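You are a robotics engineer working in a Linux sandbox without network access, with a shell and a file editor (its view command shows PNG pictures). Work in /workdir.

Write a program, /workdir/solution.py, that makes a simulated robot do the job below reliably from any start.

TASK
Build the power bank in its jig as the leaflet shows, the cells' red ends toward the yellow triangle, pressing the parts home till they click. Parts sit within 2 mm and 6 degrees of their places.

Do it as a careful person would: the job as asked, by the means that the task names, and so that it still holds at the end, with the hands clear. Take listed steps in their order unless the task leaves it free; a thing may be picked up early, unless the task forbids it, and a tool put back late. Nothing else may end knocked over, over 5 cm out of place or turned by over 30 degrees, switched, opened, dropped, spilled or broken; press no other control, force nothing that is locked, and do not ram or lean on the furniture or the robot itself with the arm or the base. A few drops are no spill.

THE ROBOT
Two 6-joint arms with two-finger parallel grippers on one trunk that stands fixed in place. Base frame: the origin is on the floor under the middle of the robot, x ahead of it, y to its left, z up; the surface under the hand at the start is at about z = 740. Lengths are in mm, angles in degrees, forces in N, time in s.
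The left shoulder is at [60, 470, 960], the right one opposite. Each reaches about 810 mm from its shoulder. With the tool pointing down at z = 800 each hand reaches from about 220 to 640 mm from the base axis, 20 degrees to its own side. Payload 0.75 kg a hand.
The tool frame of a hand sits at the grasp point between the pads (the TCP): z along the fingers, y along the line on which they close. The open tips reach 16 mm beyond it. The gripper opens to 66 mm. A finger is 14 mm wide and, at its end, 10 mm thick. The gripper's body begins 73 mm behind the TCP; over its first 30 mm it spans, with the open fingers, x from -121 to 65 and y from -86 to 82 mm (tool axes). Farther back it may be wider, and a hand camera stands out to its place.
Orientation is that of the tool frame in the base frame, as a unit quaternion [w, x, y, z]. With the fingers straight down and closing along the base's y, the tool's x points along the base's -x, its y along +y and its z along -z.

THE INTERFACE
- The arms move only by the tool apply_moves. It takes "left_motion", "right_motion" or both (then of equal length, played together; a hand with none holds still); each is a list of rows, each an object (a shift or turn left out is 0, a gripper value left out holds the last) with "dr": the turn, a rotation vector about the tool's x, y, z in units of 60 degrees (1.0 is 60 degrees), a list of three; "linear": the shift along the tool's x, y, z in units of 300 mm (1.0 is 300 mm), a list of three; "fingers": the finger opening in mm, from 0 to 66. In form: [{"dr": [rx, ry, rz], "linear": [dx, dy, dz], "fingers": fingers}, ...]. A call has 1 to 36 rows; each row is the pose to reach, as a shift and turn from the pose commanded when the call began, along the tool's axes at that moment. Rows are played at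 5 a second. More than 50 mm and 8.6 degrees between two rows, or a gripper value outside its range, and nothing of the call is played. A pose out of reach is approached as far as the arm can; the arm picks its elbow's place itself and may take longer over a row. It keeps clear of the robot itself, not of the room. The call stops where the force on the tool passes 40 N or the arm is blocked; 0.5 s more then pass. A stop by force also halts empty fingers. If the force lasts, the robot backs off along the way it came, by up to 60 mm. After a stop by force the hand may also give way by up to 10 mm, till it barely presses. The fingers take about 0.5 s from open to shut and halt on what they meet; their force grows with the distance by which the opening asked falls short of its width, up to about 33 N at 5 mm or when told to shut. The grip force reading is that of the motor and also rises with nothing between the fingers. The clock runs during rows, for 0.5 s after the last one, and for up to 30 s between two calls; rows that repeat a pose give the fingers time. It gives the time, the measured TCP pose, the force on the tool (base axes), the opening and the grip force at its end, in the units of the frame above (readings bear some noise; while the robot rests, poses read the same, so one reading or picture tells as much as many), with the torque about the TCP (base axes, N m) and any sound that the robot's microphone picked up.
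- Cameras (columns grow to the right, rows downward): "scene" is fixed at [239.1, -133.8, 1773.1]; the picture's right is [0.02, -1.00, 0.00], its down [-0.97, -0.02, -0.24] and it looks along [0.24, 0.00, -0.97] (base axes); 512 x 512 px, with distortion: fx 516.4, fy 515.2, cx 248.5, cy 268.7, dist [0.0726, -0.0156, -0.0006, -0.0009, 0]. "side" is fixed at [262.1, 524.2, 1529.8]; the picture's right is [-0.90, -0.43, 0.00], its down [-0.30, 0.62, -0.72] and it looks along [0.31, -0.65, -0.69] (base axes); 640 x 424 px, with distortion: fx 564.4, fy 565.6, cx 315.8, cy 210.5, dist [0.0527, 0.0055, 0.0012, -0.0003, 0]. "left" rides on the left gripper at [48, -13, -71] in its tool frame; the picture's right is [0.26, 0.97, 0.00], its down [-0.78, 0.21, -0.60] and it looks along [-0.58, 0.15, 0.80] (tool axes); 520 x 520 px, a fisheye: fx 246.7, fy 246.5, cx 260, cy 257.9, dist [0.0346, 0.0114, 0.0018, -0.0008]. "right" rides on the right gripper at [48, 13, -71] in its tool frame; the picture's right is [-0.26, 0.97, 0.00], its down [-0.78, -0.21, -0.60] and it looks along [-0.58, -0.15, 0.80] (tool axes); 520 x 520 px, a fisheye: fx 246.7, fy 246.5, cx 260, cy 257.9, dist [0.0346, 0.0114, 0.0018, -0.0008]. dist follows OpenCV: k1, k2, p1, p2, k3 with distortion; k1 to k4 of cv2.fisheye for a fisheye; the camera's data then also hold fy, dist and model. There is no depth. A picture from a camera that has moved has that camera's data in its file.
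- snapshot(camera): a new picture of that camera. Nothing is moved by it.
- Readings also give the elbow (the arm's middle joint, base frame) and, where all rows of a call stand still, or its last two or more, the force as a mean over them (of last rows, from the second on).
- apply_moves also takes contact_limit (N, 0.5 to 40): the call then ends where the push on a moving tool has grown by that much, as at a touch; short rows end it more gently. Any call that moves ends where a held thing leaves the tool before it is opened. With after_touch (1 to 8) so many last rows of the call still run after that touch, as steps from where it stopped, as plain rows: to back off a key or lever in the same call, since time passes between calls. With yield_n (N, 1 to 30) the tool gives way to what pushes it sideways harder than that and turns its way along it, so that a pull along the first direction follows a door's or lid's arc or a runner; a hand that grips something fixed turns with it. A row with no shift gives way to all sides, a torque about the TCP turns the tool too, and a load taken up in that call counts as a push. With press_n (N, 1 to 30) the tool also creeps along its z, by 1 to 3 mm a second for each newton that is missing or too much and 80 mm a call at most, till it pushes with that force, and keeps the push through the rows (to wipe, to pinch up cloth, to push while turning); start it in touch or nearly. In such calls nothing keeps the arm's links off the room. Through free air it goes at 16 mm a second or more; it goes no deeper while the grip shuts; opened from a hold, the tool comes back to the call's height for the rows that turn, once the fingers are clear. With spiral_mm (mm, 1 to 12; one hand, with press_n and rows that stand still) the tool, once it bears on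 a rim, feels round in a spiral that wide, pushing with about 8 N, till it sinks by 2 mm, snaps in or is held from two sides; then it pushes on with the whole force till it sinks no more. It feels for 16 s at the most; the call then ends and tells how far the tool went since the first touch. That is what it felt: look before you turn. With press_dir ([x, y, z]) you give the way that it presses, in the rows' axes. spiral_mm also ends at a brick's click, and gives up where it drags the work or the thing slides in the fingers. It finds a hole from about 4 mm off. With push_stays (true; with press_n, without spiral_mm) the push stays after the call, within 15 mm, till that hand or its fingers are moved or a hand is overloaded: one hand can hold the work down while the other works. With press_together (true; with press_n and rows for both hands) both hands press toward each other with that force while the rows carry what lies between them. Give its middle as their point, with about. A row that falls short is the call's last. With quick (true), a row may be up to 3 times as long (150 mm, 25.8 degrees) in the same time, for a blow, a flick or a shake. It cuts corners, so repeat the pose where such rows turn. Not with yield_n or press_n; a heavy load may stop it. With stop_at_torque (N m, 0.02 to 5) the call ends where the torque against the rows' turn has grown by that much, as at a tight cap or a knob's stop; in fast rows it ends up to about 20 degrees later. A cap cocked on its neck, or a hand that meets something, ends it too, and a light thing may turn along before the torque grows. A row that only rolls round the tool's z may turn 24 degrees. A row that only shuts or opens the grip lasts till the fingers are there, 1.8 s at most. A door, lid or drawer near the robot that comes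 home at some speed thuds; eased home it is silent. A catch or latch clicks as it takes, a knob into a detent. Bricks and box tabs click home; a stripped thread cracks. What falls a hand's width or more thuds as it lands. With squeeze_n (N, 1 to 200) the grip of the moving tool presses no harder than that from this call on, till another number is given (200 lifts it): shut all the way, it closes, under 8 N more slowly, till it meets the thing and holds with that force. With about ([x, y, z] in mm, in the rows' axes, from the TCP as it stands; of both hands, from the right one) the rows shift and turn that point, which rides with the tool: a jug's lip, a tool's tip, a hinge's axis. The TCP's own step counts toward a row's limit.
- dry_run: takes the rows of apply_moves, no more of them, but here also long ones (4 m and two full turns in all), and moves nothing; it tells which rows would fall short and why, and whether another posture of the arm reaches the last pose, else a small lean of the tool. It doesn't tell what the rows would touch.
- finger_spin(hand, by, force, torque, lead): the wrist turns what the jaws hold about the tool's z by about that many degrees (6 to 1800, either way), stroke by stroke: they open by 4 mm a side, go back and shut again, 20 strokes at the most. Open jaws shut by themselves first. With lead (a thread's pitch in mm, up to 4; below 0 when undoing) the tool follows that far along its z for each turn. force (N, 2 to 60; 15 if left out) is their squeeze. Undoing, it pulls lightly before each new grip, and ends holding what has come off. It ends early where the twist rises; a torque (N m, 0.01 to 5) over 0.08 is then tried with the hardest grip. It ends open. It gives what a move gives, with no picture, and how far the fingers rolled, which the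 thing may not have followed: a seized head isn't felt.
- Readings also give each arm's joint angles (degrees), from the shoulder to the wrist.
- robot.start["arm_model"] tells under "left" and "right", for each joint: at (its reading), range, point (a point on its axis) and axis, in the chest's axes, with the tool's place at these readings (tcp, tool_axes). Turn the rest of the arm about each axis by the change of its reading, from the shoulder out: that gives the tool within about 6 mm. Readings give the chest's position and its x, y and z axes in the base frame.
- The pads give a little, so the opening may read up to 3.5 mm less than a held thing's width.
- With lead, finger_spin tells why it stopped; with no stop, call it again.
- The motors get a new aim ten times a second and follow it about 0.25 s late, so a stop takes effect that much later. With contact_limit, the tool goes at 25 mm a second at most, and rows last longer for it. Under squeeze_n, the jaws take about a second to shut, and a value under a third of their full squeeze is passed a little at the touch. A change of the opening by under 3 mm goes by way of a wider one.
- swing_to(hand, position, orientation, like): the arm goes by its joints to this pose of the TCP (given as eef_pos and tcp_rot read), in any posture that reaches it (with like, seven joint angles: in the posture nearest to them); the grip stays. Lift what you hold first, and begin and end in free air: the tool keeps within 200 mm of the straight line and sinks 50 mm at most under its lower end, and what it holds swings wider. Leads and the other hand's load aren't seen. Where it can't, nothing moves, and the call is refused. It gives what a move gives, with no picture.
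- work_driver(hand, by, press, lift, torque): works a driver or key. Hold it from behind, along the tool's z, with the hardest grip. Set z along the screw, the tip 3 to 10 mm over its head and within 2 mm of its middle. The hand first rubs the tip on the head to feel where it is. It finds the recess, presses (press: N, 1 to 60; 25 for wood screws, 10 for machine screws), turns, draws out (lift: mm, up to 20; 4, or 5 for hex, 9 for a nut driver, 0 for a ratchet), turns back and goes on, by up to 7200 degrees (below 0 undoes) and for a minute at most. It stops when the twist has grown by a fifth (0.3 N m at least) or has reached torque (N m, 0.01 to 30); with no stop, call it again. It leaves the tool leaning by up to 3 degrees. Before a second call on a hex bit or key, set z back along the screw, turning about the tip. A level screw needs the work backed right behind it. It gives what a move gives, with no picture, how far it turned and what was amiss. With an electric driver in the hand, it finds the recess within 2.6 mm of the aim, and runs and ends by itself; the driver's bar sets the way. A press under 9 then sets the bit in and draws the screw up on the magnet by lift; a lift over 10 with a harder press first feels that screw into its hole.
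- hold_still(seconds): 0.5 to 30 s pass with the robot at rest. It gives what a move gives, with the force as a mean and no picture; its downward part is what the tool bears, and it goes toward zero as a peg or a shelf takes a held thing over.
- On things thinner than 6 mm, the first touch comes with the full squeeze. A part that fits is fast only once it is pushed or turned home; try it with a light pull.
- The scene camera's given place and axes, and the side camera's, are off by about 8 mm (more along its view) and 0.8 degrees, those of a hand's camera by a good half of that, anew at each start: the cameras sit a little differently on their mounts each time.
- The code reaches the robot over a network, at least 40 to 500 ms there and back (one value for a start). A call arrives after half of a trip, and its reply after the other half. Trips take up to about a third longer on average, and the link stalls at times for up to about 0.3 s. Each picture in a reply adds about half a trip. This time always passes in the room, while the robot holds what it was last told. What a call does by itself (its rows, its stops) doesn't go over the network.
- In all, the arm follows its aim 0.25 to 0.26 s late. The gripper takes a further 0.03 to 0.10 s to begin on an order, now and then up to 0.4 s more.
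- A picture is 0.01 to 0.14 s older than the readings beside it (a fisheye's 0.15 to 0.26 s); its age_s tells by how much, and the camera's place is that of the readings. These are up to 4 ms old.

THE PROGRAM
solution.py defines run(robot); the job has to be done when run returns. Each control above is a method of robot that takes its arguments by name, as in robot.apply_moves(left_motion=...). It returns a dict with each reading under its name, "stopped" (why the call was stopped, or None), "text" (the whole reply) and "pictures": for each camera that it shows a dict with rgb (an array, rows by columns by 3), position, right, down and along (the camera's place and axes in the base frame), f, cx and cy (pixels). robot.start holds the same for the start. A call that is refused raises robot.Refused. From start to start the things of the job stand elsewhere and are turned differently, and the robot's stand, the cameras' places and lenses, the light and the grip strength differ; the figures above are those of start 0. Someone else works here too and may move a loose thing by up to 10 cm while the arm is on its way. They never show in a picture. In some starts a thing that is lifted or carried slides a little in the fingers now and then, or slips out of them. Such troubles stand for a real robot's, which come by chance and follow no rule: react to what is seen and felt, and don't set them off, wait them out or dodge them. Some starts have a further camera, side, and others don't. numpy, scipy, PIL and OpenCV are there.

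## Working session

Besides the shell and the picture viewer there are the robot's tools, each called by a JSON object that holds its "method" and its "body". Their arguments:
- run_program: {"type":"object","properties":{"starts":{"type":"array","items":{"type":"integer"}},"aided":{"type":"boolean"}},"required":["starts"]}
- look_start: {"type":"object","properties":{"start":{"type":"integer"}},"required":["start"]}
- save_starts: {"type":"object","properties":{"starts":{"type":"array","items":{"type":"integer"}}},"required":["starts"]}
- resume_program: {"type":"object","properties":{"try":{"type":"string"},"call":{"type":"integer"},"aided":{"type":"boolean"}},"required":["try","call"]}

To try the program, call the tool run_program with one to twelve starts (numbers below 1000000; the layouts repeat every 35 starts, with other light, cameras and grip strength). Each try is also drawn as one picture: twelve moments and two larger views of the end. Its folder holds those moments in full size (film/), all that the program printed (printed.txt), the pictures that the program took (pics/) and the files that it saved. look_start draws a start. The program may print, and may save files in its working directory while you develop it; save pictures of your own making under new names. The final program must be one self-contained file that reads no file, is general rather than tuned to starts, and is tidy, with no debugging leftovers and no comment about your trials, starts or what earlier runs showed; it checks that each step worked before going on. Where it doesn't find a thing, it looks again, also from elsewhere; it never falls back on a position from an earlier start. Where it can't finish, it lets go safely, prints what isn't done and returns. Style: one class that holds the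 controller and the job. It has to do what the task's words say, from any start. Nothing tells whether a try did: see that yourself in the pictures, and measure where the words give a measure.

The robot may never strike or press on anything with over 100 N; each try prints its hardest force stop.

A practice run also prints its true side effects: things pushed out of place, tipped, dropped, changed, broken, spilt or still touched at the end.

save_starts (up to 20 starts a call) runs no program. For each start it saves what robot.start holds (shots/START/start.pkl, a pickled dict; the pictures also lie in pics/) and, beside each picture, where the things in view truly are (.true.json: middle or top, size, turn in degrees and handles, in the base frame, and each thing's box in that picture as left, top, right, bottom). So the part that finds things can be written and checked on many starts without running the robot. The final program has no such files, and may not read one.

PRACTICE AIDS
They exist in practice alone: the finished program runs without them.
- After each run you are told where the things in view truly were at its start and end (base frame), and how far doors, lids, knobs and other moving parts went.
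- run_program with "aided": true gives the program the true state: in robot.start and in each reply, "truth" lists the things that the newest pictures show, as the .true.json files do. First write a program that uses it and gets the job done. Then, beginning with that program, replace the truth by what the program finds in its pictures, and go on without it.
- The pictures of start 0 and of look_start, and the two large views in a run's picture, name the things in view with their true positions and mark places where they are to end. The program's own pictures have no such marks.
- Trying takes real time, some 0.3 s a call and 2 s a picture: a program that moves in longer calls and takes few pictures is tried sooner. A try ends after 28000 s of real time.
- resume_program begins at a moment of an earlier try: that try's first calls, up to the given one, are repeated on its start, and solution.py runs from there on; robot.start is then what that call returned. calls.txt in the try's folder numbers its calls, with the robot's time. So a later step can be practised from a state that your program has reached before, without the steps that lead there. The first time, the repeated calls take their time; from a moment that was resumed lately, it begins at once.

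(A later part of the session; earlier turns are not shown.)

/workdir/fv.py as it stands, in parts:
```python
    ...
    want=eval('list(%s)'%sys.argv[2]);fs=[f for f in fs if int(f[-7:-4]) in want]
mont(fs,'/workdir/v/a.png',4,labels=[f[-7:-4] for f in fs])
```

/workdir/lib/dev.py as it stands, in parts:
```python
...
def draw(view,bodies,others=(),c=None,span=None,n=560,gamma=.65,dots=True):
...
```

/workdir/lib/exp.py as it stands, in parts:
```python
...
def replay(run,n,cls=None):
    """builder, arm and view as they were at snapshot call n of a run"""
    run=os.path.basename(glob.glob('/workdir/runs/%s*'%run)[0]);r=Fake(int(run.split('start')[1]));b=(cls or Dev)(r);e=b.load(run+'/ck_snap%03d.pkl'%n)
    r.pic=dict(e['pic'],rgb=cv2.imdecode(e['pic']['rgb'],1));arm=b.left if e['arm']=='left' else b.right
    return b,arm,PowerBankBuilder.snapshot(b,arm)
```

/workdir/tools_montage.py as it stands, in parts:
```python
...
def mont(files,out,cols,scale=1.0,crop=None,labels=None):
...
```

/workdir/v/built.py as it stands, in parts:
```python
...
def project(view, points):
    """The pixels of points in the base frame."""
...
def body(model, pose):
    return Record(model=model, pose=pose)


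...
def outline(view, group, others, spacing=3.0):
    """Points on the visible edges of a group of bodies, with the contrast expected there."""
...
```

{"method": "run_program", "body": {"starts": [0,1,2,3,4,5,6,7,8,9,10,11], "aided": true}}

```text
start 0: the program ran to its end; ended at 110 s after 42 calls; force stops 0; side effects: none; picture: runs/022_start0/film.png
truly, at the start (base frame, mm): lower shell middle [378.0, -57.0, 760.0], turned -90.0 degrees; upper shell middle [378.0, -137.0, 759.0], turned -90.0 degrees; lithium cell middle [308.0, -341.0, 749.0], turned 39.0 degrees; lithium cell middle [622.0, -338.0, 749.0], turned 160.0 degrees; lithium cell middle [438.0, -325.0, 749.0], turned -89.0 degrees; lithium cell middle [367.0, -254.0, 754.0], turned 131.0 degrees; charge board middle [530.0, -57.0, 755.0], turned -90.0 degrees; charge indicator middle [530.0, -115.0, 758.0], turned -90.0 degrees; power button middle [608.0, -111.0, 747.0], turned -110.0 degrees; indicator window middle [530.0, -205.0, 755.0], turned -90.0 degrees; port panel middle [526.0, -345.0, 749.0], turned -34.0 degrees; torch panel middle [571.0, -211.0, 754.0], turned -177.0 degrees; replacement screen middle [355.0, -433.0, 754.0], turned -90.0 degrees; pressure plate middle [515.0, -433.0, 757.0], turned -90.0 degrees; power bank parts board middle [430.0, -165.0, 751.0], turned -90.0 degrees; purple phone middle [355.0, -525.0, 757.0], turned -90.0 degrees
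truly, at the end (base frame, mm): lower shell middle [378.0, -57.0, 760.0], turned -90.0 degrees; upper shell middle [378.0, -137.0, 759.0], turned -90.0 degrees; lithium cell middle [308.0, -341.0, 749.0], turned 39.0 degrees; lithium cell middle [622.0, -338.0, 749.0], turned 160.0 degrees; lithium cell middle [438.0, -325.0, 749.0], turned -89.0 degrees; lithium cell middle [367.0, -254.0, 754.0], turned 131.0 degrees; charge board middle [530.0, -57.0, 755.0], turned -90.0 degrees; charge indicator middle [530.0, -115.0, 758.0], turned -90.0 degrees; power button middle [608.0, -111.0, 747.0], turned -110.0 degrees; indicator window middle [530.0, -205.0, 755.0], turned -90.0 degrees; port panel middle [526.0, -345.0, 749.0], turned -34.0 degrees; torch panel middle [571.0, -211.0, 754.0], turned -177.0 degrees; replacement screen middle [355.0, -433.0, 754.0], turned -90.0 degrees; power bank parts board middle [430.0, -165.0, 751.0], turned -90.0 degrees; folded blue t-shirt middle [455.0, 646.0, 769.0], turned -89.0 degrees; folded blue t-shirt middle [461.0, 638.0, 749.0], turned -91.0 degrees
eg right parts board 5 True 0.87 247 [10.86 -3.61 -8.14 -1.52 -3.97  0.73]
  reg right jig 5 True 0.64 288 [-11.9   -6.07   4.48  -1.56   0.47   1.22]
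  reg right parts board 5 True 0.91 225 [ 5.5  10.33 -2.33  0.02 -0.82 -0.15]
  reg right jig 5 True 0.60 168 [-0.12 -5.62  2.71  0.04  0.06  0.53]
  reg right parts board 1 True 0.90 312 [ 0.62  0.45 -0.48 -0.5   0.32  0.01]
  reg right jig 1 True 0.79 87 [-0.14 -0.26 -0.23  0.16 -0.02 -0.12]
  reg right parts board 1 True 1.00 176 [ 0.69  0.7  -0.73 -0.26 -0.02  0.13]
  reg right jig 1 True 0.54 156 [-0.04  0.63 -0.86 -0.29 -0.11  0.04]
  reg right parts board 1 True 0.93 111 [ 0.09  0.18  0.45 -0.11 -0.08 -0.11]
  reg right jig 1 False 0.93 111 [ 0.09  0.18  0.45 -0.11 -0.08 -0.11]
  reg right parts board 1 True 0.93 222 [-0.11  0.24 -0.65 -0.01 -0.28  0.13]
  reg right jig 1 True 0.61 125 [ 0.3  -0.57  0.09  0.2  -0.17  0.12]
  mount True 0.99
  mount True 0.98
CHECKPOINT cal call 42
                                                                                                                                                                                                                                                                                                                                                                                                                                                                                                                                                                                                                                                                                                                                                                                                                                                                                                                                                                                                                                                                                                                                                                                                                                                                                                                                                                                                                                                                                                                                                            
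END (6, 6) [ 0.96 -7.98 -1.21 -3.83 -7.6  -1.27]

start 1: the program ran to its end; ended at 112 s after 41 calls; force stops 0; side effects: none; picture: runs/022_start1/film.png
truly, at the start (base frame, mm): lower shell middle [372.0, -59.0, 760.0], turned -90.0 degrees; upper shell middle [372.0, -139.0, 759.0], turned -90.0 degrees; lithium cell middle [379.0, -214.0, 754.0], turned 33.0 degrees; lithium cell middle [341.0, -350.0, 749.0], turned 77.0 degrees; lithium cell middle [626.0, -343.0, 749.0], turned -126.0 degrees; lithium cell middle [628.0, -85.0, 749.0], turned -52.0 degrees; charge board middle [524.0, -60.0, 755.0], turned -90.0 degrees; charge indicator middle [524.0, -118.0, 758.0], turned -90.0 degrees; power button middle [561.0, -13.0, 747.0], turned 172.0 degrees; indicator window middle [523.0, -208.0, 755.0], turned -90.0 degrees; port panel middle [441.0, -358.0, 749.0], turned -92.0 degrees; torch panel middle [569.0, -293.0, 754.0], turned 7.0 degrees; power bank jig middle [415.0, 50.0, 753.0], turned -90.0 degrees; replacement screen middle [355.0, -433.0, 754.0], turned -90.0 degrees; pressure plate middle [515.0, -433.0, 757.0], turned -90.0 degrees; purple phone middle [355.0, -525.0, 757.0], turned -90.0 degrees
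truly, at the end (base frame, mm): lower shell middle [372.0, -59.0, 760.0], turned -90.0 degrees; upper shell middle [372.0, -139.0, 759.0], turned -90.0 degrees; lithium cell middle [379.0, -214.0, 754.0], turned 33.0 degrees; lithium cell middle [341.0, -350.0, 749.0], turned 77.0 degrees; lithium cell middle [626.0, -343.0, 749.0], turned -126.0 degrees; lithium cell middle [628.0, -85.0, 749.0], turned -52.0 degrees; charge board middle [524.0, -60.0, 755.0], turned -90.0 degrees; charge indicator middle [524.0, -118.0, 758.0], turned -90.0 degrees; power button middle [561.0, -13.0, 747.0], turned 172.0 degrees; indicator window middle [523.0, -208.0, 755.0], turned -90.0 degrees; port panel middle [441.0, -358.0, 749.0], turned -92.0 degrees; torch panel middle [569.0, -293.0, 754.0], turned 7.0 degrees; replacement screen middle [355.0, -433.0, 754.0], turned -90.0 degrees; power bank parts board middle [423.0, -167.0, 751.0], turned -90.0 degrees; folded blue t-shirt middle [455.0, 646.0, 769.0], turned -89.0 degrees; folded blue t-shirt middle [461.0, 638.0, 749.0], turned -91.0 degrees
8
  reg right parts board 5 True 0.85 244 [19.66 -9.83  4.73 -4.62  0.44  4.41]
  reg right jig 5 True 0.78 337 [-1.15 -1.28 -2.51 -0.96 -0.2   0.72]
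  reg right parts board 5 True 0.93 244 [-7.83 -4.6  -1.23 -0.66  0.14  0.22]
  reg right jig 5 True 0.70 173 [ 0.67 -5.07  3.05  0.05  0.37 -0.08]
  reg right parts board 1 True 0.89 235 [ 0.44  4.23  0.1  -0.39  0.05  0.1 ]
  reg right jig 1 True 0.80 143 [-0.35 -0.16 -0.2   0.05 -0.15 -0.21]
  reg right parts board 1 True 0.99 183 [ 0.79  1.93 -1.44 -0.19 -0.22  0.14]
  reg right jig 1 True 0.55 95 [ 0.21  0.11  0.25 -0.2  -0.03  0.07]
  reg right parts board 1 True 0.95 110 [-0.28 -0.24  0.86 -0.   -0.28  0.07]
  reg right jig 1 False 0.95 110 [-0.28 -0.24  0.86 -0.   -0.28  0.07]
  reg right parts board 1 True 0.98 210 [-0.08  0.11  1.08  0.16 -0.24 -0.07]
  reg right jig 1 False 0.98 210 [-0.08  0.11  1.08  0.16 -0.24 -0.07]
  mount True 0.66
  mount True 0.95
CHECKPOINT cal call 41
                                                                                                                                                                                                                                                                                                                                                                                                                                                                                                                                                                                                                                                                                                                                                                                                                                                                                                                                                                                                                                                                                                                                                                                                                                                                                                                                                                                                                                                                                                                                                            
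END (6, 6) [10.2   5.84  0.7   6.18  4.15  0.32]

start 2: the program ran to its end; ended at 105 s after 41 calls; force stops 0; side effects: none; picture: runs/022_start2/film.png
truly, at the start (base frame, mm): lower shell middle [328.0, -57.0, 760.0], turned -90.0 degrees; upper shell middle [328.0, -137.0, 759.0], turned -90.0 degrees; lithium cell middle [274.0, -211.0, 754.0], turned -90.0 degrees; lithium cell middle [274.0, -271.0, 754.0], turned -90.0 degrees; lithium cell middle [679.0, -330.0, 749.0], turned 92.0 degrees; lithium cell middle [487.0, -301.0, 754.0], turned -102.0 degrees; charge board middle [480.0, -57.0, 755.0], turned -90.0 degrees; charge indicator middle [480.0, -115.0, 758.0], turned -90.0 degrees; indicator window middle [480.0, -205.0, 755.0], turned -90.0 degrees; port panel middle [546.0, -244.0, 752.0], turned 175.0 degrees; torch panel middle [342.0, -322.0, 743.0], turned 10.0 degrees; replacement screen middle [305.0, -433.0, 754.0], turned -90.0 degrees; pressure plate middle [465.0, -433.0, 757.0], turned -90.0 degrees; power bank jig middle [365.0, 50.0, 753.0], turned -90.0 degrees; phone board middle [385.0, -525.0, 746.0], turned -90.0 degrees; purple phone middle [305.0, -525.0, 757.0], turned -90.0 degrees
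truly, at the end (base frame, mm): lower shell middle [328.0, -57.0, 760.0], turned -90.0 degrees; upper shell middle [328.0, -137.0, 759.0], turned -90.0 degrees; lithium cell middle [274.0, -211.0, 754.0], turned -90.0 degrees; lithium cell middle [274.0, -271.0, 754.0], turned -90.0 degrees; lithium cell middle [679.0, -330.0, 749.0], turned 92.0 degrees; lithium cell middle [487.0, -301.0, 754.0], turned -102.0 degrees; charge board middle [480.0, -57.0, 755.0], turned -90.0 degrees; charge indicator middle [480.0, -115.0, 758.0], turned -90.0 degrees; power button middle [566.0, -185.0, 747.0], turned 37.0 degrees; indicator window middle [480.0, -205.0, 755.0], turned -90.0 degrees; port panel middle [546.0, -244.0, 752.0], turned 175.0 degrees; torch panel middle [342.0, -322.0, 743.0], turned 10.0 degrees; replacement screen middle [305.0, -433.0, 754.0], turned -90.0 degrees; power bank parts board middle [380.0, -165.0, 751.0], turned -90.0 degrees; folded blue t-shirt middle [405.0, 646.0, 769.0], turned -89.0 degrees; folded blue t-shirt middle [411.0, 638.0, 749.0], turned -91.0 degrees
96
  reg right parts board 5 True 0.82 244 [10.34  1.8  -6.32 -1.16 -1.25  0.87]
  reg right jig 5 True 0.81 282 [-1.1  -2.1  -0.15 -0.72  0.2   1.08]
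  reg right parts board 5 True 0.84 232 [-5.42  5.37 -3.07  0.28 -0.59 -0.15]
  reg right jig 5 True 0.69 179 [ 0.38 -6.45  3.56  0.12 -0.14 -0.16]
  reg right parts board 1 True 0.81 234 [-0.29 -0.03 -0.18 -0.42 -0.11 -0.07]
  reg right jig 1 True 0.78 119 [-0.05 -0.05 -0.1   0.12 -0.07 -0.17]
  reg right parts board 1 True 0.98 174 [ 0.21  0.08  0.1  -0.13 -0.39 -0.04]
  reg right jig 1 True 0.63 146 [ 0.09  0.29 -0.39 -0.24 -0.05 -0.06]
  reg right parts board 1 True 0.89 112 [-0.16  0.42  0.03 -0.06 -0.3  -0.07]
  reg right jig 1 False 0.89 112 [-0.16  0.42  0.03 -0.06 -0.3  -0.07]
  reg right parts board 1 True 0.96 215 [-0.32  0.06 -0.63  0.17 -0.36  0.22]
  reg right jig 1 True 0.69 72 [ 0.16 -0.29  0.57  0.29 -0.27  0.01]
  mount True 0.97
  mount True 0.98
CHECKPOINT cal call 41
                                                                                                                                                                                                                                                                                                                                                                                                                                                                                                                                                                                                                                                                                                                                                                                                                                                                                                                                                                                                                                                                                                                                                                                                                                                                                                                                                                                                                                                                                                                                                            
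END (6, 6) [ 2.67 -4.38 -0.65  0.19 -4.04 -0.67]

start 3: the program ran to its end; ended at 107 s after 42 calls; force stops 0; side effects: none; picture: runs/022_start3/film.png
truly, at the start (base frame, mm): lower shell middle [328.0, -7.0, 760.0], turned -90.0 degrees; upper shell middle [328.0, -87.0, 759.0], turned -90.0 degrees; lithium cell middle [427.0, -185.0, 754.0], turned 159.0 degrees; lithium cell middle [323.0, -169.0, 754.0], turned -67.0 degrees; lithium cell middle [417.0, -311.0, 749.0], turned 38.0 degrees; lithium cell middle [556.0, -3.0, 752.0], turned -60.0 degrees; charge board middle [480.0, -7.0, 755.0], turned -90.0 degrees; charge indicator middle [480.0, -65.0, 758.0], turned -90.0 degrees; power button middle [366.0, -297.0, 747.0], turned -50.0 degrees; indicator window middle [480.0, -155.0, 755.0], turned -90.0 degrees; port panel middle [621.0, -206.0, 749.0], turned 65.0 degrees; torch panel middle [612.0, -315.0, 749.0], turned -172.0 degrees; power bank jig middle [365.0, 100.0, 753.0], turned -90.0 degrees; pressure plate middle [465.0, -383.0, 757.0], turned -90.0 degrees; power bank parts board middle [380.0, -115.0, 751.0], turned -90.0 degrees; replacement screen middle [305.0, -383.0, 754.0], turned -90.0 degrees
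truly, at the end (base frame, mm): lower shell middle [328.0, -7.0, 760.0], turned -90.0 degrees; upper shell middle [328.0, -87.0, 759.0], turned -90.0 degrees; lithium cell middle [427.0, -185.0, 754.0], turned 159.0 degrees; lithium cell middle [323.0, -169.0, 754.0], turned -67.0 degrees; lithium cell middle [417.0, -311.0, 749.0], turned 38.0 degrees; lithium cell middle [556.0, -3.0, 752.0], turned -60.0 degrees; charge board middle [480.0, -7.0, 755.0], turned -90.0 degrees; charge indicator middle [480.0, -65.0, 758.0], turned -90.0 degrees; power button middle [366.0, -297.0, 747.0], turned -50.0 degrees; indicator window middle [480.0, -155.0, 755.0], turned -90.0 degrees; port panel middle [621.0, -206.0, 749.0], turned 65.0 degrees; torch panel middle [612.0, -315.0, 749.0], turned -172.0 degrees; replacement screen middle [305.0, -383.0, 754.0], turned -90.0 degrees; power bank parts board middle [380.0, -115.0, 751.0], turned -90.0 degrees; folded blue t-shirt middle [405.0, 696.0, 769.0], turned -89.0 degrees; folded blue t-shirt middle [411.0, 688.0, 749.0], turned -91.0 degrees

  reg right parts board 5 True 0.81 245 [ 7.49 -1.21  1.94 -0.64  0.24 -0.36]
  reg right jig 5 True 0.80 282 [-0.89 -4.76  2.18 -1.44  1.25  2.03]
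  reg right parts board 5 True 0.94 240 [-1.78 -0.26 -1.35  0.41 -0.81 -0.07]
  reg right jig 5 True 0.73 191 [ 1.08 -6.42  4.11 -0.04  0.1  -0.02]
  reg right parts board 1 True 0.89 310 [-1.17  3.89 -1.08 -0.34  0.22  0.01]
  reg right jig 1 True 0.83 125 [ 0.42 -0.42  0.08  0.35 -0.08 -0.1 ]
  reg right parts board 1 True 0.98 174 [-0.55 -0.5  -0.7  -0.33 -0.31  0.13]
  reg right jig 1 True 0.60 110 [ 0.27  0.03  0.24 -0.23 -0.09  0.13]
  reg right parts board 1 True 0.99 110 [-0.57  0.62 -0.01 -0.1  -0.19  0.04]
  reg right jig 1 False 0.99 110 [-0.57  0.62 -0.01 -0.1  -0.19  0.04]
  reg right parts board 1 True 0.99 213 [-0.07 -0.36 -0.62  0.   -0.21  0.22]
  reg right jig 1 False 0.99 213 [-0.07 -0.36 -0.62  0.   -0.21  0.22]
  mount True 0.69
  mount True 0.97
CHECKPOINT cal call 42
                                                                                                                                                                                                                                                                                                                                                                                                                                                                                                                                                                                                                                                                                                                                                                                                                                                                                                                                                                                                                                                                                                                                                                                                                                                                                                                                                                                                                                                                                                                                                            
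END (6, 6) [ 2.19 -1.77  0.09  2.8  -0.88  0.05]

start 4: the program ran to its end; ended at 109 s after 42 calls; force stops 0; side effects: none; picture: runs/022_start4/film.png
truly, at the start (base frame, mm): lower shell middle [428.0, -57.0, 760.0], turned -90.0 degrees; upper shell middle [428.0, -137.0, 759.0], turned -90.0 degrees; lithium cell middle [513.0, -322.0, 752.0], turned -177.0 degrees; lithium cell middle [703.0, -230.0, 749.0], turned -165.0 degrees; lithium cell middle [582.0, -334.0, 752.0], turned 8.0 degrees; lithium cell middle [455.0, -321.0, 752.0], turned -14.0 degrees; charge board middle [580.0, -57.0, 755.0], turned -90.0 degrees; charge indicator middle [580.0, -115.0, 758.0], turned -90.0 degrees; power button middle [566.0, -277.0, 752.0], turned 73.0 degrees; indicator window middle [580.0, -205.0, 755.0], turned -90.0 degrees; port panel middle [380.0, -326.0, 749.0], turned -5.0 degrees; torch panel middle [642.0, -257.0, 746.0], turned 40.0 degrees; power bank jig middle [465.0, 50.0, 753.0], turned -90.0 degrees; power bank parts board middle [480.0, -165.0, 751.0], turned -90.0 degrees; replacement screen middle [405.0, -433.0, 754.0], turned -90.0 degrees; pressure plate middle [565.0, -433.0, 757.0], turned -90.0 degrees
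truly, at the end (base frame, mm): lower shell middle [428.0, -57.0, 760.0], turned -90.0 degrees; upper shell middle [428.0, -137.0, 759.0], turned -90.0 degrees; lithium cell middle [513.0, -322.0, 752.0], turned -177.0 degrees; lithium cell middle [703.0, -230.0, 749.0], turned -165.0 degrees; lithium cell middle [582.0, -334.0, 752.0], turned 8.0 degrees; lithium cell middle [455.0, -321.0, 752.0], turned -14.0 degrees; charge board middle [580.0, -57.0, 755.0], turned -90.0 degrees; charge indicator middle [580.0, -115.0, 758.0], turned -90.0 degrees; power button middle [566.0, -277.0, 752.0], turned 73.0 degrees; indicator window middle [580.0, -205.0, 755.0], turned -90.0 degrees; port panel middle [380.0, -326.0, 749.0], turned -5.0 degrees; torch panel middle [642.0, -257.0, 746.0], turned 40.0 degrees; replacement screen middle [405.0, -433.0, 754.0], turned -90.0 degrees; power bank parts board middle [480.0, -165.0, 751.0], turned -90.0 degrees; purple phone middle [405.0, -525.0, 757.0], turned -90.0 degrees; pressure plate middle [565.0, -433.0, 757.0], turned -90.0 degrees
eg right parts board 5 True 0.47 254 [-14.34 -10.32 -14.24   3.76  -7.21   3.27]
  reg right jig 5 True 0.72 271 [-3.71 -4.24  2.21 -1.23 -0.55  0.35]
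  reg right parts board 5 True 0.75 236 [-3.51 -5.7  -0.29 -0.16 -0.54  0.06]
  reg right jig 5 True 0.69 186 [ 0.77 -5.35  3.77  0.24  0.26  0.07]
  reg right parts board 1 True 0.80 234 [ 0.46  0.61 -1.66 -0.55 -0.08 -0.06]
  reg right jig 1 True 0.77 75 [ 0.4  -0.14 -0.37  0.17 -0.02 -0.19]
  reg right parts board 1 True 0.96 161 [-1.89  1.89 -0.45 -0.16 -0.04  0.19]
  reg right jig 1 True 0.67 84 [-0.57 -1.23 -0.31 -0.06 -0.03  0.11]
  reg right parts board 1 True 0.85 104 [ 0.11  0.84  0.44 -0.08 -0.04 -0.08]
  reg right jig 1 False 0.85 104 [ 0.11  0.84  0.44 -0.08 -0.04 -0.08]
  reg right parts board 1 True 1.00 164 [ 0.06  0.47 -0.96  0.07 -0.4   0.04]
  reg right jig 1 False 1.00 164 [ 0.06  0.47 -0.96  0.07 -0.4   0.04]
  mount True 0.66
  mount True 0.98
CHECKPOINT cal call 42
                                                                                                                                                                                                                                                                                                                                                                                                                                                                                                                                                                                                                                                                                                                                                                                                                                                                                                                                                                                                                                                                                                                                                                                                                                                                                                                                                                                                                                                                                                                                                            
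END (6, 6) [ 4.68 -5.6  -0.46  2.62 -5.02 -0.6 ]

start 5: the program ran to its end; ended at 103 s after 41 calls; force stops 0; side effects: none; picture: runs/022_start5/film.png
truly, at the start (base frame, mm): lower shell middle [535.0, 143.0, 751.0], turned 3.0 degrees; upper shell middle [328.0, 13.0, 759.0], turned -90.0 degrees; lithium cell middle [516.0, -231.0, 749.0], turned 95.0 degrees; lithium cell middle [274.0, -121.0, 754.0], turned -90.0 degrees; lithium cell middle [549.0, -55.0, 752.0], turned -96.0 degrees; lithium cell middle [618.0, -150.0, 749.0], turned 65.0 degrees; charge board middle [480.0, 93.0, 755.0], turned -90.0 degrees; charge indicator middle [480.0, 35.0, 758.0], turned -90.0 degrees; power button middle [573.0, 29.0, 747.0], turned -30.0 degrees; indicator window middle [480.0, -55.0, 755.0], turned -90.0 degrees; port panel middle [375.0, -194.0, 749.0], turned -154.0 degrees; torch panel middle [326.0, -206.0, 749.0], turned 110.0 degrees; power bank parts board middle [380.0, -15.0, 751.0], turned -90.0 degrees; power bank jig middle [365.0, 200.0, 753.0], turned -90.0 degrees; replacement screen middle [305.0, -283.0, 754.0], turned -90.0 degrees; pressure plate middle [465.0, -283.0, 757.0], turned -90.0 degrees
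truly, at the end (base frame, mm): lower shell middle [535.0, 143.0, 751.0], turned 3.0 degrees; upper shell middle [328.0, 13.0, 759.0], turned -90.0 degrees; lithium cell middle [516.0, -231.0, 749.0], turned 95.0 degrees; lithium cell middle [274.0, -121.0, 754.0], turned -90.0 degrees; lithium cell middle [549.0, -55.0, 752.0], turned -96.0 degrees; lithium cell middle [618.0, -150.0, 749.0], turned 65.0 degrees; charge board middle [480.0, 93.0, 755.0], turned -90.0 degrees; charge indicator middle [480.0, 35.0, 758.0], turned -90.0 degrees; power button middle [573.0, 29.0, 747.0], turned -30.0 degrees; indicator window middle [480.0, -55.0, 755.0], turned -90.0 degrees; port panel middle [375.0, -194.0, 749.0], turned -154.0 degrees; torch panel middle [326.0, -206.0, 749.0], turned 110.0 degrees; replacement screen middle [305.0, -283.0, 754.0], turned -90.0 degrees; power bank parts board middle [380.0, -15.0, 751.0], turned -90.0 degrees; purple phone middle [305.0, -375.0, 757.0], turned -90.0 degrees; pressure plate middle [465.0, -283.0, 757.0], turned -90.0 degrees
g right parts board 5 True 0.98 247 [-13.21 -11.85   8.97  -0.54   2.49  -3.88]
  reg right jig 5 True 0.80 284 [-1.5  -4.43  5.04 -1.19  1.8   1.87]
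  reg right parts board 5 True 0.97 238 [ 4.7  -3.83  0.69 -0.91  0.13  0.17]
  reg right jig 5 True 0.77 209 [ 0.79 16.92 -7.06  0.09  0.26 -0.3 ]
  reg right parts board 1 True 0.85 317 [ 0.31  1.23 -0.93  0.05 -0.06 -0.09]
  reg right jig 1 True 0.82 84 [-0.44 -0.53 -0.04  0.26 -0.11 -0.11]
  reg right parts board 1 True 0.91 169 [-0.78  1.41  0.47 -0.07 -0.14  0.01]
  reg right jig 1 True 0.54 102 [-0.67  0.3   0.46 -0.22 -0.01 -0.  ]
  reg right parts board 1 True 0.93 107 [ 0.26  1.5  -0.17 -0.03  0.05 -0.14]
  reg right jig 1 False 0.93 107 [ 0.26  1.5  -0.17 -0.03  0.05 -0.14]
  reg right parts board 1 True 0.98 210 [ 0.05 -0.3  -0.12  0.06 -0.12  0.16]
  reg right jig 1 False 0.98 210 [ 0.05 -0.3  -0.12  0.06 -0.12  0.16]
  mount True 0.71
  mount True 0.98
CHECKPOINT cal call 41
                                                                                                                                                                                                                                                                                                                                                                                                                                                                                                                                                                                                                                                                                                                                                                                                                                                                                                                                                                                                                                                                                                                                                                                                                                                                                                                                                                                                                                                                                                                                                            
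END (6, 6) [ 4.87 -0.64  0.26  5.02 -0.02  0.28]

start 6: the program ran to its end; ended at 108 s after 42 calls; force stops 0; side effects: none; picture: runs/022_start6/film.png
truly, at the start (base frame, mm): lower shell middle [328.0, 93.0, 760.0], turned -90.0 degrees; upper shell middle [328.0, 13.0, 759.0], turned -90.0 degrees; lithium cell middle [303.0, -107.0, 754.0], turned 50.0 degrees; lithium cell middle [325.0, -170.0, 752.0], turned -136.0 degrees; lithium cell middle [474.0, -200.0, 749.0], turned 121.0 degrees; lithium cell middle [629.0, -112.0, 749.0], turned -103.0 degrees; charge board middle [480.0, 93.0, 755.0], turned -90.0 degrees; charge indicator middle [480.0, 35.0, 758.0], turned -90.0 degrees; power button middle [441.0, -78.0, 752.0], turned 34.0 degrees; indicator window middle [480.0, -55.0, 755.0], turned -90.0 degrees; port panel middle [572.0, -38.0, 749.0], turned -38.0 degrees; torch panel middle [546.0, -205.0, 749.0], turned 15.0 degrees; power bank jig middle [365.0, 200.0, 753.0], turned -90.0 degrees; power bank parts board middle [380.0, -15.0, 751.0], turned -90.0 degrees; replacement screen middle [305.0, -283.0, 754.0], turned -90.0 degrees; pressure plate middle [465.0, -283.0, 757.0], turned -90.0 degrees
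truly, at the end (base frame, mm): lower shell middle [328.0, 93.0, 760.0], turned -90.0 degrees; upper shell middle [328.0, 13.0, 759.0], turned -90.0 degrees; lithium cell middle [303.0, -107.0, 754.0], turned 50.0 degrees; lithium cell middle [325.0, -170.0, 752.0], turned -136.0 degrees; lithium cell middle [474.0, -200.0, 749.0], turned 121.0 degrees; lithium cell middle [629.0, -112.0, 749.0], turned -103.0 degrees; charge board middle [480.0, 93.0, 755.0], turned -90.0 degrees; charge indicator middle [480.0, 35.0, 758.0], turned -90.0 degrees; power button middle [441.0, -78.0, 752.0], turned 34.0 degrees; indicator window middle [480.0, -55.0, 755.0], turned -90.0 degrees; port panel middle [572.0, -38.0, 749.0], turned -38.0 degrees; torch panel middle [546.0, -205.0, 749.0], turned 15.0 degrees; replacement screen middle [305.0, -283.0, 754.0], turned -90.0 degrees; power bank parts board middle [380.0, -15.0, 751.0], turned -90.0 degrees; purple phone middle [305.0, -375.0, 757.0], turned -90.0 degrees; pressure plate middle [465.0, -283.0, 757.0], turned -90.0 degrees
g right parts board 5 True 0.88 247 [ 14.6  -16.82  -2.55  -1.5    0.28   5.62]
  reg right jig 5 True 0.83 359 [-0.99 -0.57  0.19 -0.26  0.34  0.69]
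  reg right parts board 5 True 0.89 235 [-0.6   7.7  -2.42 -0.09 -0.23  0.06]
  reg right jig 5 True 0.67 155 [-0.11 -2.17  1.26  0.07  0.09  0.33]
  reg right parts board 1 True 0.84 314 [ 0.15  1.29 -1.15 -0.31  0.04  0.02]
  reg right jig 1 True 0.83 115 [-0.39 -0.47 -0.24  0.21 -0.11 -0.12]
  reg right parts board 1 True 0.96 181 [-0.69  0.49 -0.29 -0.13  0.02  0.06]
  reg right jig 1 True 0.71 185 [-0.24  0.24  0.08 -0.25  0.18  0.04]
  reg right parts board 1 True 0.93 115 [ 0.17  0.79 -0.02 -0.01  0.01 -0.12]
  reg right jig 1 False 0.93 115 [ 0.17  0.79 -0.02 -0.01  0.01 -0.12]
  reg right parts board 1 True 0.94 220 [ 0.24  0.75  1.14  0.2   0.06 -0.03]
  reg right jig 1 True 0.68 122 [ 0.38 -0.04  1.33  0.27 -0.06  0.02]
  mount True 0.97
  mount True 0.95
CHECKPOINT cal call 42
                                                                                                                                                                                                                                                                                                                                                                                                                                                                                                                                                                                                                                                                                                                                                                                                                                                                                                                                                                                                                                                                                                                                                                                                                                                                                                                                                                                                                                                                                                                                                            
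END (6, 6) [-3.68  4.02  0.9  -0.62  4.84  0.84]

start 7: the program ran to its end; ended at 105 s after 43 calls; force stops 0; side effects: none; picture: runs/022_start7/film.png
truly, at the start (base frame, mm): lower shell middle [328.0, -7.0, 760.0], turned -90.0 degrees; upper shell middle [328.0, -87.0, 759.0], turned -90.0 degrees; lithium cell middle [267.0, -294.0, 749.0], turned -55.0 degrees; lithium cell middle [610.0, -208.0, 749.0], turned -74.0 degrees; lithium cell middle [409.0, -289.0, 749.0], turned -168.0 degrees; lithium cell middle [523.0, -35.0, 754.0], turned 3.0 degrees; charge board middle [480.0, -7.0, 755.0], turned -90.0 degrees; charge indicator middle [480.0, -65.0, 758.0], turned -90.0 degrees; power button middle [369.0, -303.0, 747.0], turned 116.0 degrees; indicator window middle [480.0, -155.0, 755.0], turned -90.0 degrees; port panel middle [317.0, -171.0, 754.0], turned 163.0 degrees; torch panel middle [571.0, 13.0, 749.0], turned 153.0 degrees; power bank jig middle [365.0, 100.0, 753.0], turned -90.0 degrees; replacement screen middle [305.0, -383.0, 754.0], turned -90.0 degrees; power bank parts board middle [380.0, -115.0, 751.0], turned -90.0 degrees; pressure plate middle [465.0, -383.0, 757.0], turned -90.0 degrees
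truly, at the end (base frame, mm): lower shell middle [328.0, -7.0, 760.0], turned -90.0 degrees; upper shell middle [328.0, -87.0, 759.0], turned -90.0 degrees; lithium cell middle [267.0, -294.0, 749.0], turned -55.0 degrees; lithium cell middle [610.0, -208.0, 749.0], turned -74.0 degrees; lithium cell middle [409.0, -289.0, 749.0], turned -168.0 degrees; lithium cell middle [523.0, -35.0, 754.0], turned 3.0 degrees; charge board middle [480.0, -7.0, 755.0], turned -90.0 degrees; charge indicator middle [480.0, -65.0, 758.0], turned -90.0 degrees; power button middle [369.0, -303.0, 747.0], turned 116.0 degrees; indicator window middle [480.0, -155.0, 755.0], turned -90.0 degrees; port panel middle [317.0, -171.0, 754.0], turned 163.0 degrees; torch panel middle [571.0, 13.0, 749.0], turned 153.0 degrees; replacement screen middle [305.0, -383.0, 754.0], turned -90.0 degrees; power bank parts board middle [380.0, -115.0, 751.0], turned -90.0 degrees; purple phone middle [305.0, -475.0, 757.0], turned -90.0 degrees; pressure plate middle [465.0, -383.0, 757.0], turned -90.0 degrees
t parts board 5 True 0.86 246 [ 6.27  4.49 -0.91 -1.   -2.8   1.6 ]
  reg right jig 5 True 0.55 296 [-15.45  -6.11   3.3   -1.77   0.68   1.55]
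  reg right parts board 5 True 0.85 166 [ -4.79 -10.79  -1.26  -0.43  -1.33  -0.13]
  reg right jig 5 True 0.72 173 [ 1.92 -4.91  3.65  0.13  0.17 -0.23]
  reg right parts board 1 True 0.79 233 [-0.32 -1.53  0.25 -0.19  0.22 -0.03]
  reg right jig 1 False 0.79 233 [-0.32 -1.53  0.25 -0.19  0.22 -0.03]
  reg right parts board 1 True 0.93 163 [-0.46  0.16 -2.34 -0.46 -0.07  0.11]
  reg right jig 1 True 0.59 105 [ 0.15 -1.61 -0.34 -0.21  0.06 -0.13]
  reg right parts board 1 True 0.97 97 [-0.97 -0.53  0.8  -0.15 -0.39 -0.26]
  reg right jig 1 False 0.97 97 [-0.97 -0.53  0.8  -0.15 -0.39 -0.26]
  reg right parts board 1 True 0.92 150 [-0.18  0.37  0.29  0.05 -0.65 -0.07]
  reg right jig 1 False 0.92 150 [-0.18  0.37  0.29  0.05 -0.65 -0.07]
  mount True 0.68
  mount True 0.97
CHECKPOINT cal call 43
                                                                                                                                                                                                                                                                                                                                                                                                                                                                                                                                                                                                                                                                                                                                                                                                                                                                                                                                                                                                                                                                                                                                                                                                                                                                                                                                                                                                                                                                                                                                                            
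END (6, 6) [-4.02 -0.75  0.24 -3.13  0.42  0.12]

start 8: the program ran to its end; ended at 107 s after 42 calls; force stops 0; side effects: none; picture: runs/022_start8/film.png
truly, at the start (base frame, mm): lower shell middle [328.0, 93.0, 760.0], turned -90.0 degrees; upper shell middle [328.0, 13.0, 759.0], turned -90.0 degrees; lithium cell middle [602.0, -175.0, 749.0], turned -15.0 degrees; lithium cell middle [412.0, -220.0, 749.0], turned 116.0 degrees; lithium cell middle [307.0, -152.0, 754.0], turned -83.0 degrees; lithium cell middle [479.0, -179.0, 752.0], turned -23.0 degrees; charge board middle [480.0, 93.0, 755.0], turned -90.0 degrees; charge indicator middle [480.0, 35.0, 758.0], turned -90.0 degrees; power button middle [518.0, 51.0, 752.0], turned -104.0 degrees; indicator window middle [480.0, -55.0, 755.0], turned -90.0 degrees; port panel middle [560.0, -187.0, 749.0], turned 110.0 degrees; torch panel middle [251.0, -47.0, 754.0], turned 24.0 degrees; power bank jig middle [365.0, 200.0, 753.0], turned -90.0 degrees; power bank parts board middle [380.0, -15.0, 751.0], turned -90.0 degrees; replacement screen middle [305.0, -283.0, 754.0], turned -90.0 degrees; pressure plate middle [465.0, -283.0, 757.0], turned -90.0 degrees
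truly, at the end (base frame, mm): lower shell middle [328.0, 93.0, 760.0], turned -90.0 degrees; upper shell middle [328.0, 13.0, 759.0], turned -90.0 degrees; lithium cell middle [602.0, -175.0, 749.0], turned -15.0 degrees; lithium cell middle [412.0, -220.0, 749.0], turned 116.0 degrees; lithium cell middle [307.0, -152.0, 754.0], turned -83.0 degrees; lithium cell middle [479.0, -179.0, 752.0], turned -23.0 degrees; charge board middle [480.0, 93.0, 755.0], turned -90.0 degrees; charge indicator middle [480.0, 35.0, 758.0], turned -90.0 degrees; power button middle [518.0, 51.0, 752.0], turned -104.0 degrees; indicator window middle [480.0, -55.0, 755.0], turned -90.0 degrees; port panel middle [560.0, -187.0, 749.0], turned 110.0 degrees; torch panel middle [251.0, -47.0, 754.0], turned 24.0 degrees; replacement screen middle [305.0, -283.0, 754.0], turned -90.0 degrees; power bank parts board middle [380.0, -15.0, 751.0], turned -90.0 degrees; purple phone middle [305.0, -375.0, 757.0], turned -90.0 degrees; pressure plate middle [465.0, -283.0, 757.0], turned -90.0 degrees
 parts board 5 True 0.36 247 [  4.79 -11.65   0.27   5.84  -1.66   3.92]
  reg right jig 5 True 0.86 182 [13.94 -5.21 31.76  3.42  3.84 -0.98]
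  reg right parts board 5 True 0.69 180 [ -6.25 -27.3   -2.95   2.25   2.45  -1.92]
  reg right jig 5 True 0.64 199 [  3.95 -10.36   8.23  -0.33   1.29  -0.87]
  reg right parts board 1 False 0.38 318 [ 3.64  1.23  4.93 -0.08  0.66 -0.31]
  reg right jig 1 False 0.38 318 [ 3.64  1.23  4.93 -0.08  0.66 -0.31]
  reg right parts board 1 True 0.60 155 [ 2.14 -0.26  0.57  0.19 -0.35  0.11]
  reg right jig 1 True 0.58 98 [-0.   -1.65 -0.51 -0.07  0.   -0.01]
  reg right parts board 1 False 0.12 95 [ 0.    1.42  1.09  0.48  0.07 -0.09]
  reg right jig 1 False 0.12 95 [ 0.    1.42  1.09  0.48  0.07 -0.09]
  reg right parts board 1 True 0.95 130 [ 3.16  1.29 -1.7  -0.69  0.3  -0.33]
  reg right jig 1 False 0.95 130 [ 3.16  1.29 -1.7  -0.69  0.3  -0.33]
  mount True 0.44
  mount True 0.98
CHECKPOINT cal call 42
                                                                                                                                                                                                                                                                                                                                                                                                                                                                                                                                                                                                                                                                                                                                                                                                                                                                                                                                                                                                                                                                                                                                                                                                                                                                                                                                                                                                                                                                                                                                                            
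END (6, 4) [1.37 1.38 0.36 1.63 1.58 0.47]

start 9: the program ran to its end; ended at 110 s after 43 calls; force stops 0; side effects: none; picture: runs/022_start9/film.png
truly, at the start (base frame, mm): lower shell middle [328.0, 93.0, 760.0], turned -90.0 degrees; upper shell middle [328.0, 13.0, 759.0], turned -90.0 degrees; lithium cell middle [297.0, -234.0, 749.0], turned -90.0 degrees; lithium cell middle [439.0, -186.0, 749.0], turned -96.0 degrees; lithium cell middle [602.0, 28.0, 749.0], turned -129.0 degrees; lithium cell middle [653.0, -119.0, 749.0], turned -47.0 degrees; charge board middle [480.0, 93.0, 755.0], turned -90.0 degrees; charge indicator middle [480.0, 35.0, 758.0], turned -90.0 degrees; power button middle [541.0, -74.0, 747.0], turned 60.0 degrees; indicator window middle [480.0, -55.0, 755.0], turned -90.0 degrees; port panel middle [597.0, -106.0, 749.0], turned 70.0 degrees; torch panel middle [624.0, -231.0, 749.0], turned -175.0 degrees; power bank jig middle [365.0, 200.0, 753.0], turned -90.0 degrees; power bank parts board middle [380.0, -15.0, 751.0], turned -90.0 degrees; replacement screen middle [305.0, -283.0, 754.0], turned -90.0 degrees; pressure plate middle [465.0, -283.0, 757.0], turned -90.0 degrees
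truly, at the end (base frame, mm): lower shell middle [328.0, 93.0, 760.0], turned -90.0 degrees; upper shell middle [328.0, 13.0, 759.0], turned -90.0 degrees; lithium cell middle [297.0, -234.0, 749.0], turned -90.0 degrees; lithium cell middle [439.0, -186.0, 749.0], turned -96.0 degrees; lithium cell middle [602.0, 28.0, 749.0], turned -129.0 degrees; lithium cell middle [653.0, -119.0, 749.0], turned -47.0 degrees; charge board middle [480.0, 93.0, 755.0], turned -90.0 degrees; charge indicator middle [480.0, 35.0, 758.0], turned -90.0 degrees; power button middle [541.0, -74.0, 747.0], turned 60.0 degrees; indicator window middle [480.0, -55.0, 755.0], turned -90.0 degrees; port panel middle [597.0, -106.0, 749.0], turned 70.0 degrees; torch panel middle [624.0, -231.0, 749.0], turned -175.0 degrees; replacement screen middle [305.0, -283.0, 754.0], turned -90.0 degrees; power bank parts board middle [380.0, -15.0, 751.0], turned -90.0 degrees; purple phone middle [305.0, -375.0, 757.0], turned -90.0 degrees; pressure plate middle [465.0, -283.0, 757.0], turned -90.0 degrees
g right parts board 5 True 0.90 245 [-14.15  -4.54  -5.55   1.77   1.93  -1.27]
  reg right jig 5 True 0.78 301 [-0.53 -1.44  1.9  -0.53  0.77  1.35]
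  reg right parts board 5 True 0.93 229 [-4.06  8.27 -3.08  0.69 -1.11 -0.21]
  reg right jig 5 True 0.65 190 [ 0.03 -9.35  4.98 -0.03 -0.02  0.24]
  reg right parts board 1 True 0.92 311 [ 0.58 -0.58 -0.6  -0.05  0.19 -0.05]
  reg right jig 1 True 0.75 109 [ 0.01  0.34  0.25  0.02 -0.   -0.14]
  reg right parts board 1 True 1.00 177 [-1.22 -1.69 -0.81 -0.13  0.06  0.18]
  reg right jig 1 True 0.61 198 [-0.46 -0.39 -0.45 -0.37  0.06  0.13]
  reg right parts board 1 True 0.94 114 [ 0.06  1.67 -0.18 -0.02  0.11 -0.04]
  reg right jig 1 False 0.94 114 [ 0.06  1.67 -0.18 -0.02  0.11 -0.04]
  reg right parts board 1 True 0.92 224 [ 0.51  1.38  0.15  0.08 -0.19  0.09]
  reg right jig 1 True 0.60 114 [ 0.37 -0.4   0.91  0.35 -0.16  0.24]
  mount True 0.99
  mount True 0.96
CHECKPOINT cal call 43
                                                                                                                                                                                                                                                                                                                                                                                                                                                                                                                                                                                                                                                                                                                                                                                                                                                                                                                                                                                                                                                                                                                                                                                                                                                                                                                                                                                                                                                                                                                                                            
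END (6, 6) [ 2.1  -4.14 -0.37  0.8  -3.57 -0.32]

start 10: the program ran to its end; ended at 114 s after 43 calls; force stops 0; side effects: none; picture: runs/022_start10/film.png
truly, at the start (base frame, mm): lower shell middle [328.0, -7.0, 760.0], turned -90.0 degrees; upper shell middle [328.0, -87.0, 759.0], turned -90.0 degrees; lithium cell middle [560.0, -104.0, 752.0], turned -86.0 degrees; lithium cell middle [274.0, -221.0, 754.0], turned -90.0 degrees; lithium cell middle [538.0, -159.0, 753.0], turned 123.0 degrees; lithium cell middle [578.0, 52.0, 749.0], turned -127.0 degrees; charge board middle [480.0, -7.0, 755.0], turned -90.0 degrees; charge indicator middle [480.0, -65.0, 758.0], turned -90.0 degrees; power button middle [233.0, -147.0, 752.0], turned -15.0 degrees; indicator window middle [480.0, -155.0, 755.0], turned -90.0 degrees; port panel middle [552.0, -267.0, 749.0], turned 92.0 degrees; torch panel middle [441.0, -285.0, 749.0], turned -150.0 degrees; power bank jig middle [365.0, 100.0, 753.0], turned -90.0 degrees; replacement screen middle [305.0, -383.0, 754.0], turned -90.0 degrees; power bank parts board middle [380.0, -115.0, 751.0], turned -90.0 degrees; pressure plate middle [465.0, -383.0, 757.0], turned -90.0 degrees
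truly, at the end (base frame, mm): lower shell middle [328.0, -7.0, 760.0], turned -90.0 degrees; upper shell middle [328.0, -87.0, 759.0], turned -90.0 degrees; lithium cell middle [560.0, -104.0, 752.0], turned -86.0 degrees; lithium cell middle [274.0, -221.0, 754.0], turned -90.0 degrees; lithium cell middle [538.0, -159.0, 753.0], turned 123.0 degrees; lithium cell middle [578.0, 52.0, 749.0], turned -127.0 degrees; charge board middle [480.0, -7.0, 755.0], turned -90.0 degrees; charge indicator middle [480.0, -65.0, 758.0], turned -90.0 degrees; power button middle [233.0, -147.0, 752.0], turned -15.0 degrees; indicator window middle [480.0, -155.0, 755.0], turned -90.0 degrees; port panel middle [552.0, -267.0, 749.0], turned 92.0 degrees; torch panel middle [441.0, -285.0, 749.0], turned -150.0 degrees; replacement screen middle [305.0, -383.0, 754.0], turned -90.0 degrees; power bank parts board middle [380.0, -115.0, 751.0], turned -90.0 degrees; folded blue t-shirt middle [405.0, 696.0, 769.0], turned -89.0 degrees; folded blue t-shirt middle [411.0, 688.0, 749.0], turned -91.0 degrees
rts board 5 True 0.85 231 [-22.12 -11.4   -4.15  -1.3   -2.56   0.9 ]
  reg right jig 5 True 0.82 305 [12.6   0.05 -1.41 -0.31 -0.38  0.49]
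  reg right parts board 5 True 0.92 228 [-19.54   2.17  -1.99  -1.78   0.16   1.6 ]
  reg right jig 5 True 0.64 181 [ 8.95 19.94 -6.08  1.13 -0.39  0.74]
  reg right parts board 1 False 0.29 316 [ 2.41 -1.2  -1.16 -0.18 -0.46  0.99]
  reg right jig 1 False 0.13 82 [-1.17 -0.72 -1.09  0.03 -0.01 -0.  ]
  reg right parts board 1 True 0.57 176 [ 2.99  0.62 -2.31 -0.16  0.16  1.02]
  reg right jig 1 False 0.08 125 [-0.83  0.76  0.52  0.01 -0.03  0.12]
  reg right parts board 1 True 0.91 112 [-4.59 -2.37 -1.8  -0.21 -0.14  0.72]
  reg right jig 1 False 0.91 112 [-4.59 -2.37 -1.8  -0.21 -0.14  0.72]
  reg right parts board 1 False 0.18 213 [ 1.09  0.34 -1.03 -0.43  0.65  0.22]
  reg right jig 1 False 0.18 213 [ 1.09  0.34 -1.03 -0.43  0.65  0.22]
  mount True 0.56
  mount True 0.99
CHECKPOINT cal call 43
                                                                                                                                                                                                                                                                                                                                                                                                                                                                                                                                                                                                                                                                                                                                                                                                                                                                                                                                                                                                                                                                                                                                                                                                                                                                                                                                                                                                                                                                                                                                                            
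END (5, 4) [-4.34 -4.53  0.07  6.26 -4.62  0.13]

start 11: the program ran to its end; ended at 116 s after 43 calls; force stops 0; side effects: none; picture: runs/022_start11/film.png
truly, at the start (base frame, mm): lower shell middle [332.0, 113.0, 758.0], turned 92.0 degrees; upper shell middle [328.0, 13.0, 759.0], turned -90.0 degrees; lithium cell middle [324.0, -118.0, 754.0], turned 34.0 degrees; lithium cell middle [245.0, -194.0, 749.0], turned -94.0 degrees; lithium cell middle [597.0, -86.0, 749.0], turned 163.0 degrees; lithium cell middle [444.0, -186.0, 749.0], turned 103.0 degrees; charge board middle [480.0, 93.0, 755.0], turned -90.0 degrees; charge indicator middle [480.0, 35.0, 758.0], turned -90.0 degrees; power button middle [561.0, -130.0, 747.0], turned 37.0 degrees; indicator window middle [480.0, -55.0, 755.0], turned -90.0 degrees; port panel middle [573.0, 170.0, 749.0], turned -29.0 degrees; torch panel middle [425.0, -74.0, 754.0], turned 93.0 degrees; power bank parts board middle [380.0, -15.0, 751.0], turned -90.0 degrees; replacement screen middle [305.0, -283.0, 754.0], turned -90.0 degrees; power bank jig middle [365.0, 200.0, 753.0], turned -90.0 degrees; pressure plate middle [465.0, -283.0, 757.0], turned -90.0 degrees
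truly, at the end (base frame, mm): lower shell middle [332.0, 113.0, 758.0], turned 92.0 degrees; upper shell middle [328.0, 13.0, 759.0], turned -90.0 degrees; lithium cell middle [324.0, -118.0, 754.0], turned 34.0 degrees; lithium cell middle [245.0, -194.0, 749.0], turned -94.0 degrees; lithium cell middle [597.0, -86.0, 749.0], turned 163.0 degrees; lithium cell middle [444.0, -186.0, 749.0], turned 103.0 degrees; charge board middle [480.0, 93.0, 755.0], turned -90.0 degrees; charge indicator middle [480.0, 35.0, 758.0], turned -90.0 degrees; power button middle [561.0, -130.0, 747.0], turned 37.0 degrees; indicator window middle [480.0, -55.0, 755.0], turned -90.0 degrees; port panel middle [573.0, 170.0, 749.0], turned -29.0 degrees; torch panel middle [425.0, -74.0, 754.0], turned 93.0 degrees; replacement screen middle [305.0, -283.0, 754.0], turned -90.0 degrees; power bank parts board middle [380.0, -15.0, 751.0], turned -90.0 degrees; purple phone middle [305.0, -375.0, 757.0], turned -90.0 degrees; pressure plate middle [465.0, -283.0, 757.0], turned -90.0 degrees
g right parts board 5 True 0.90 247 [ 9.8   0.27 -3.88 -1.41 -1.86 -1.27]
  reg right jig 5 True 0.67 299 [-12.47  -3.72   5.38  -0.94   3.08   3.61]
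  reg right parts board 5 True 1.00 236 [-3.35 -1.74 -4.14 -0.59 -0.45 -0.48]
  reg right jig 5 True 0.87 184 [ 2.47 -5.43  7.39  0.32  0.76  0.11]
  reg right parts board 1 True 0.93 234 [-1.67  0.95  0.96 -0.79  0.62 -0.03]
  reg right jig 1 True 0.83 59 [-0.96 -0.23  0.25  0.21 -0.05  0.03]
  reg right parts board 1 True 0.73 166 [ 1.82  1.57 -1.36 -0.41 -0.16  0.15]
  reg right jig 1 True 0.55 136 [-0.09 -0.42  1.25 -0.03 -0.02 -0.2 ]
  reg right parts board 1 True 0.97 106 [-0.34 -0.81  0.29 -0.11 -0.08 -0.13]
  reg right jig 1 False 0.97 106 [-0.34 -0.81  0.29 -0.11 -0.08 -0.13]
  reg right parts board 1 True 0.99 159 [ 0.43 -0.13  0.27  0.16 -0.3   0.12]
  reg right jig 1 False 0.99 159 [ 0.43 -0.13  0.27  0.16 -0.3   0.12]
  mount True 0.61
  mount True 0.99
CHECKPOINT cal call 43
                                                                                                                                                                                                                                                                                                                                                                                                                                                                                                                                                                                                                                                                                                                                                                                                                                                                                                                                                                                                                                                                                                                                                                                                                                                                                                                                                                                                                                                                                                                                                            
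END (6, 6) [ 0.69 -0.59 -0.1   1.3   1.05  0.23]
```

```bash
cd /workdir; ls runs | tail -12; grep -h "COARSE\|END\|^jig\|^parts" runs/022*/printed.txt | paste - - - 
```

```text
022_start0
022_start1
022_start10
022_start11
022_start2
022_start3
022_start4
022_start5
022_start6
022_start7
022_start8
022_start9
parts board 0.8713744	jig 0.7934849	END (6, 6) [ 0.96 -7.98 -1.21 -3.83 -7.6  -1.27]
parts board 0.88973916	jig 0.81625473	END (6, 6) [10.2   5.84  0.7   6.18  4.15  0.32]
parts board 0.87199014	jig 0.82691216	END (5, 4) [-4.34 -4.53  0.07  6.26 -4.62  0.13]
parts board 0.7713573	jig 0.7691546	END (6, 6) [ 0.69 -0.59 -0.1   1.3   1.05  0.23]
parts board 0.8676539	jig 0.80982685	END (6, 6) [ 2.67 -4.38 -0.65  0.19 -4.04 -0.67]
parts board 0.8995128	jig 0.83834845	END (6, 6) [ 2.19 -1.77  0.09  2.8  -0.88  0.05]
parts board 0.8880407	jig 0.8216217	END (6, 6) [ 4.68 -5.6  -0.46  2.62 -5.02 -0.6 ]
parts board 0.71373284	jig 0.80123407	END (6, 6) [ 4.87 -0.64  0.26  5.02 -0.02  0.28]
parts board 0.8765897	jig 0.794252	END (6, 6) [-3.68  4.02  0.9  -0.62  4.84  0.84]
parts board 0.907921	jig 0.8082936	END (6, 6) [-4.02 -0.75  0.24 -3.13  0.42  0.12]
parts board 0.8824681	jig 0.76713806	END (6, 4) [1.37 1.38 0.36 1.63 1.58 0.47]
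parts board 0.8840874	jig 0.8197965	END (6, 6) [ 2.1  -4.14 -0.37  0.8  -3.57 -0.32]
```

```bash
cd /workdir
cat > t1.py <<'E'
from lib.exp import *
ims=[]
for s in (8,10):
    fs=sorted(glob.glob('/workdir/runs/022_start%d/ck_snap*'%s))
    for f in fs[6:] if s==8 else fs[:6]:
        b,arm,v=replay('022_start%d'%s,int(f[-7:-4]))
        ims.append(draw(v,[body(JIG,b.jig.pose),body(TRAY,b.tray.pose)],[body(DESK,np.eye(4))],c=None,n=400) if 0 else None)
        im=np.ascontiguousarray(v.rgb[...,::-1]);e=outline(v,[body(JIG,b.jig.pose),body(TRAY,b.tray.pose)],[body(DESK,np.eye(4))],2)
        for p in project(v,e.points):cv2.circle(im,(int(p[0]),int(p[1])),1,(0,255,0),-1)
        ims[-1]=im
mont(ims,'/workdir/v/a.png',4,.75)
E
./py t1.py
```

```text
(no output)
```

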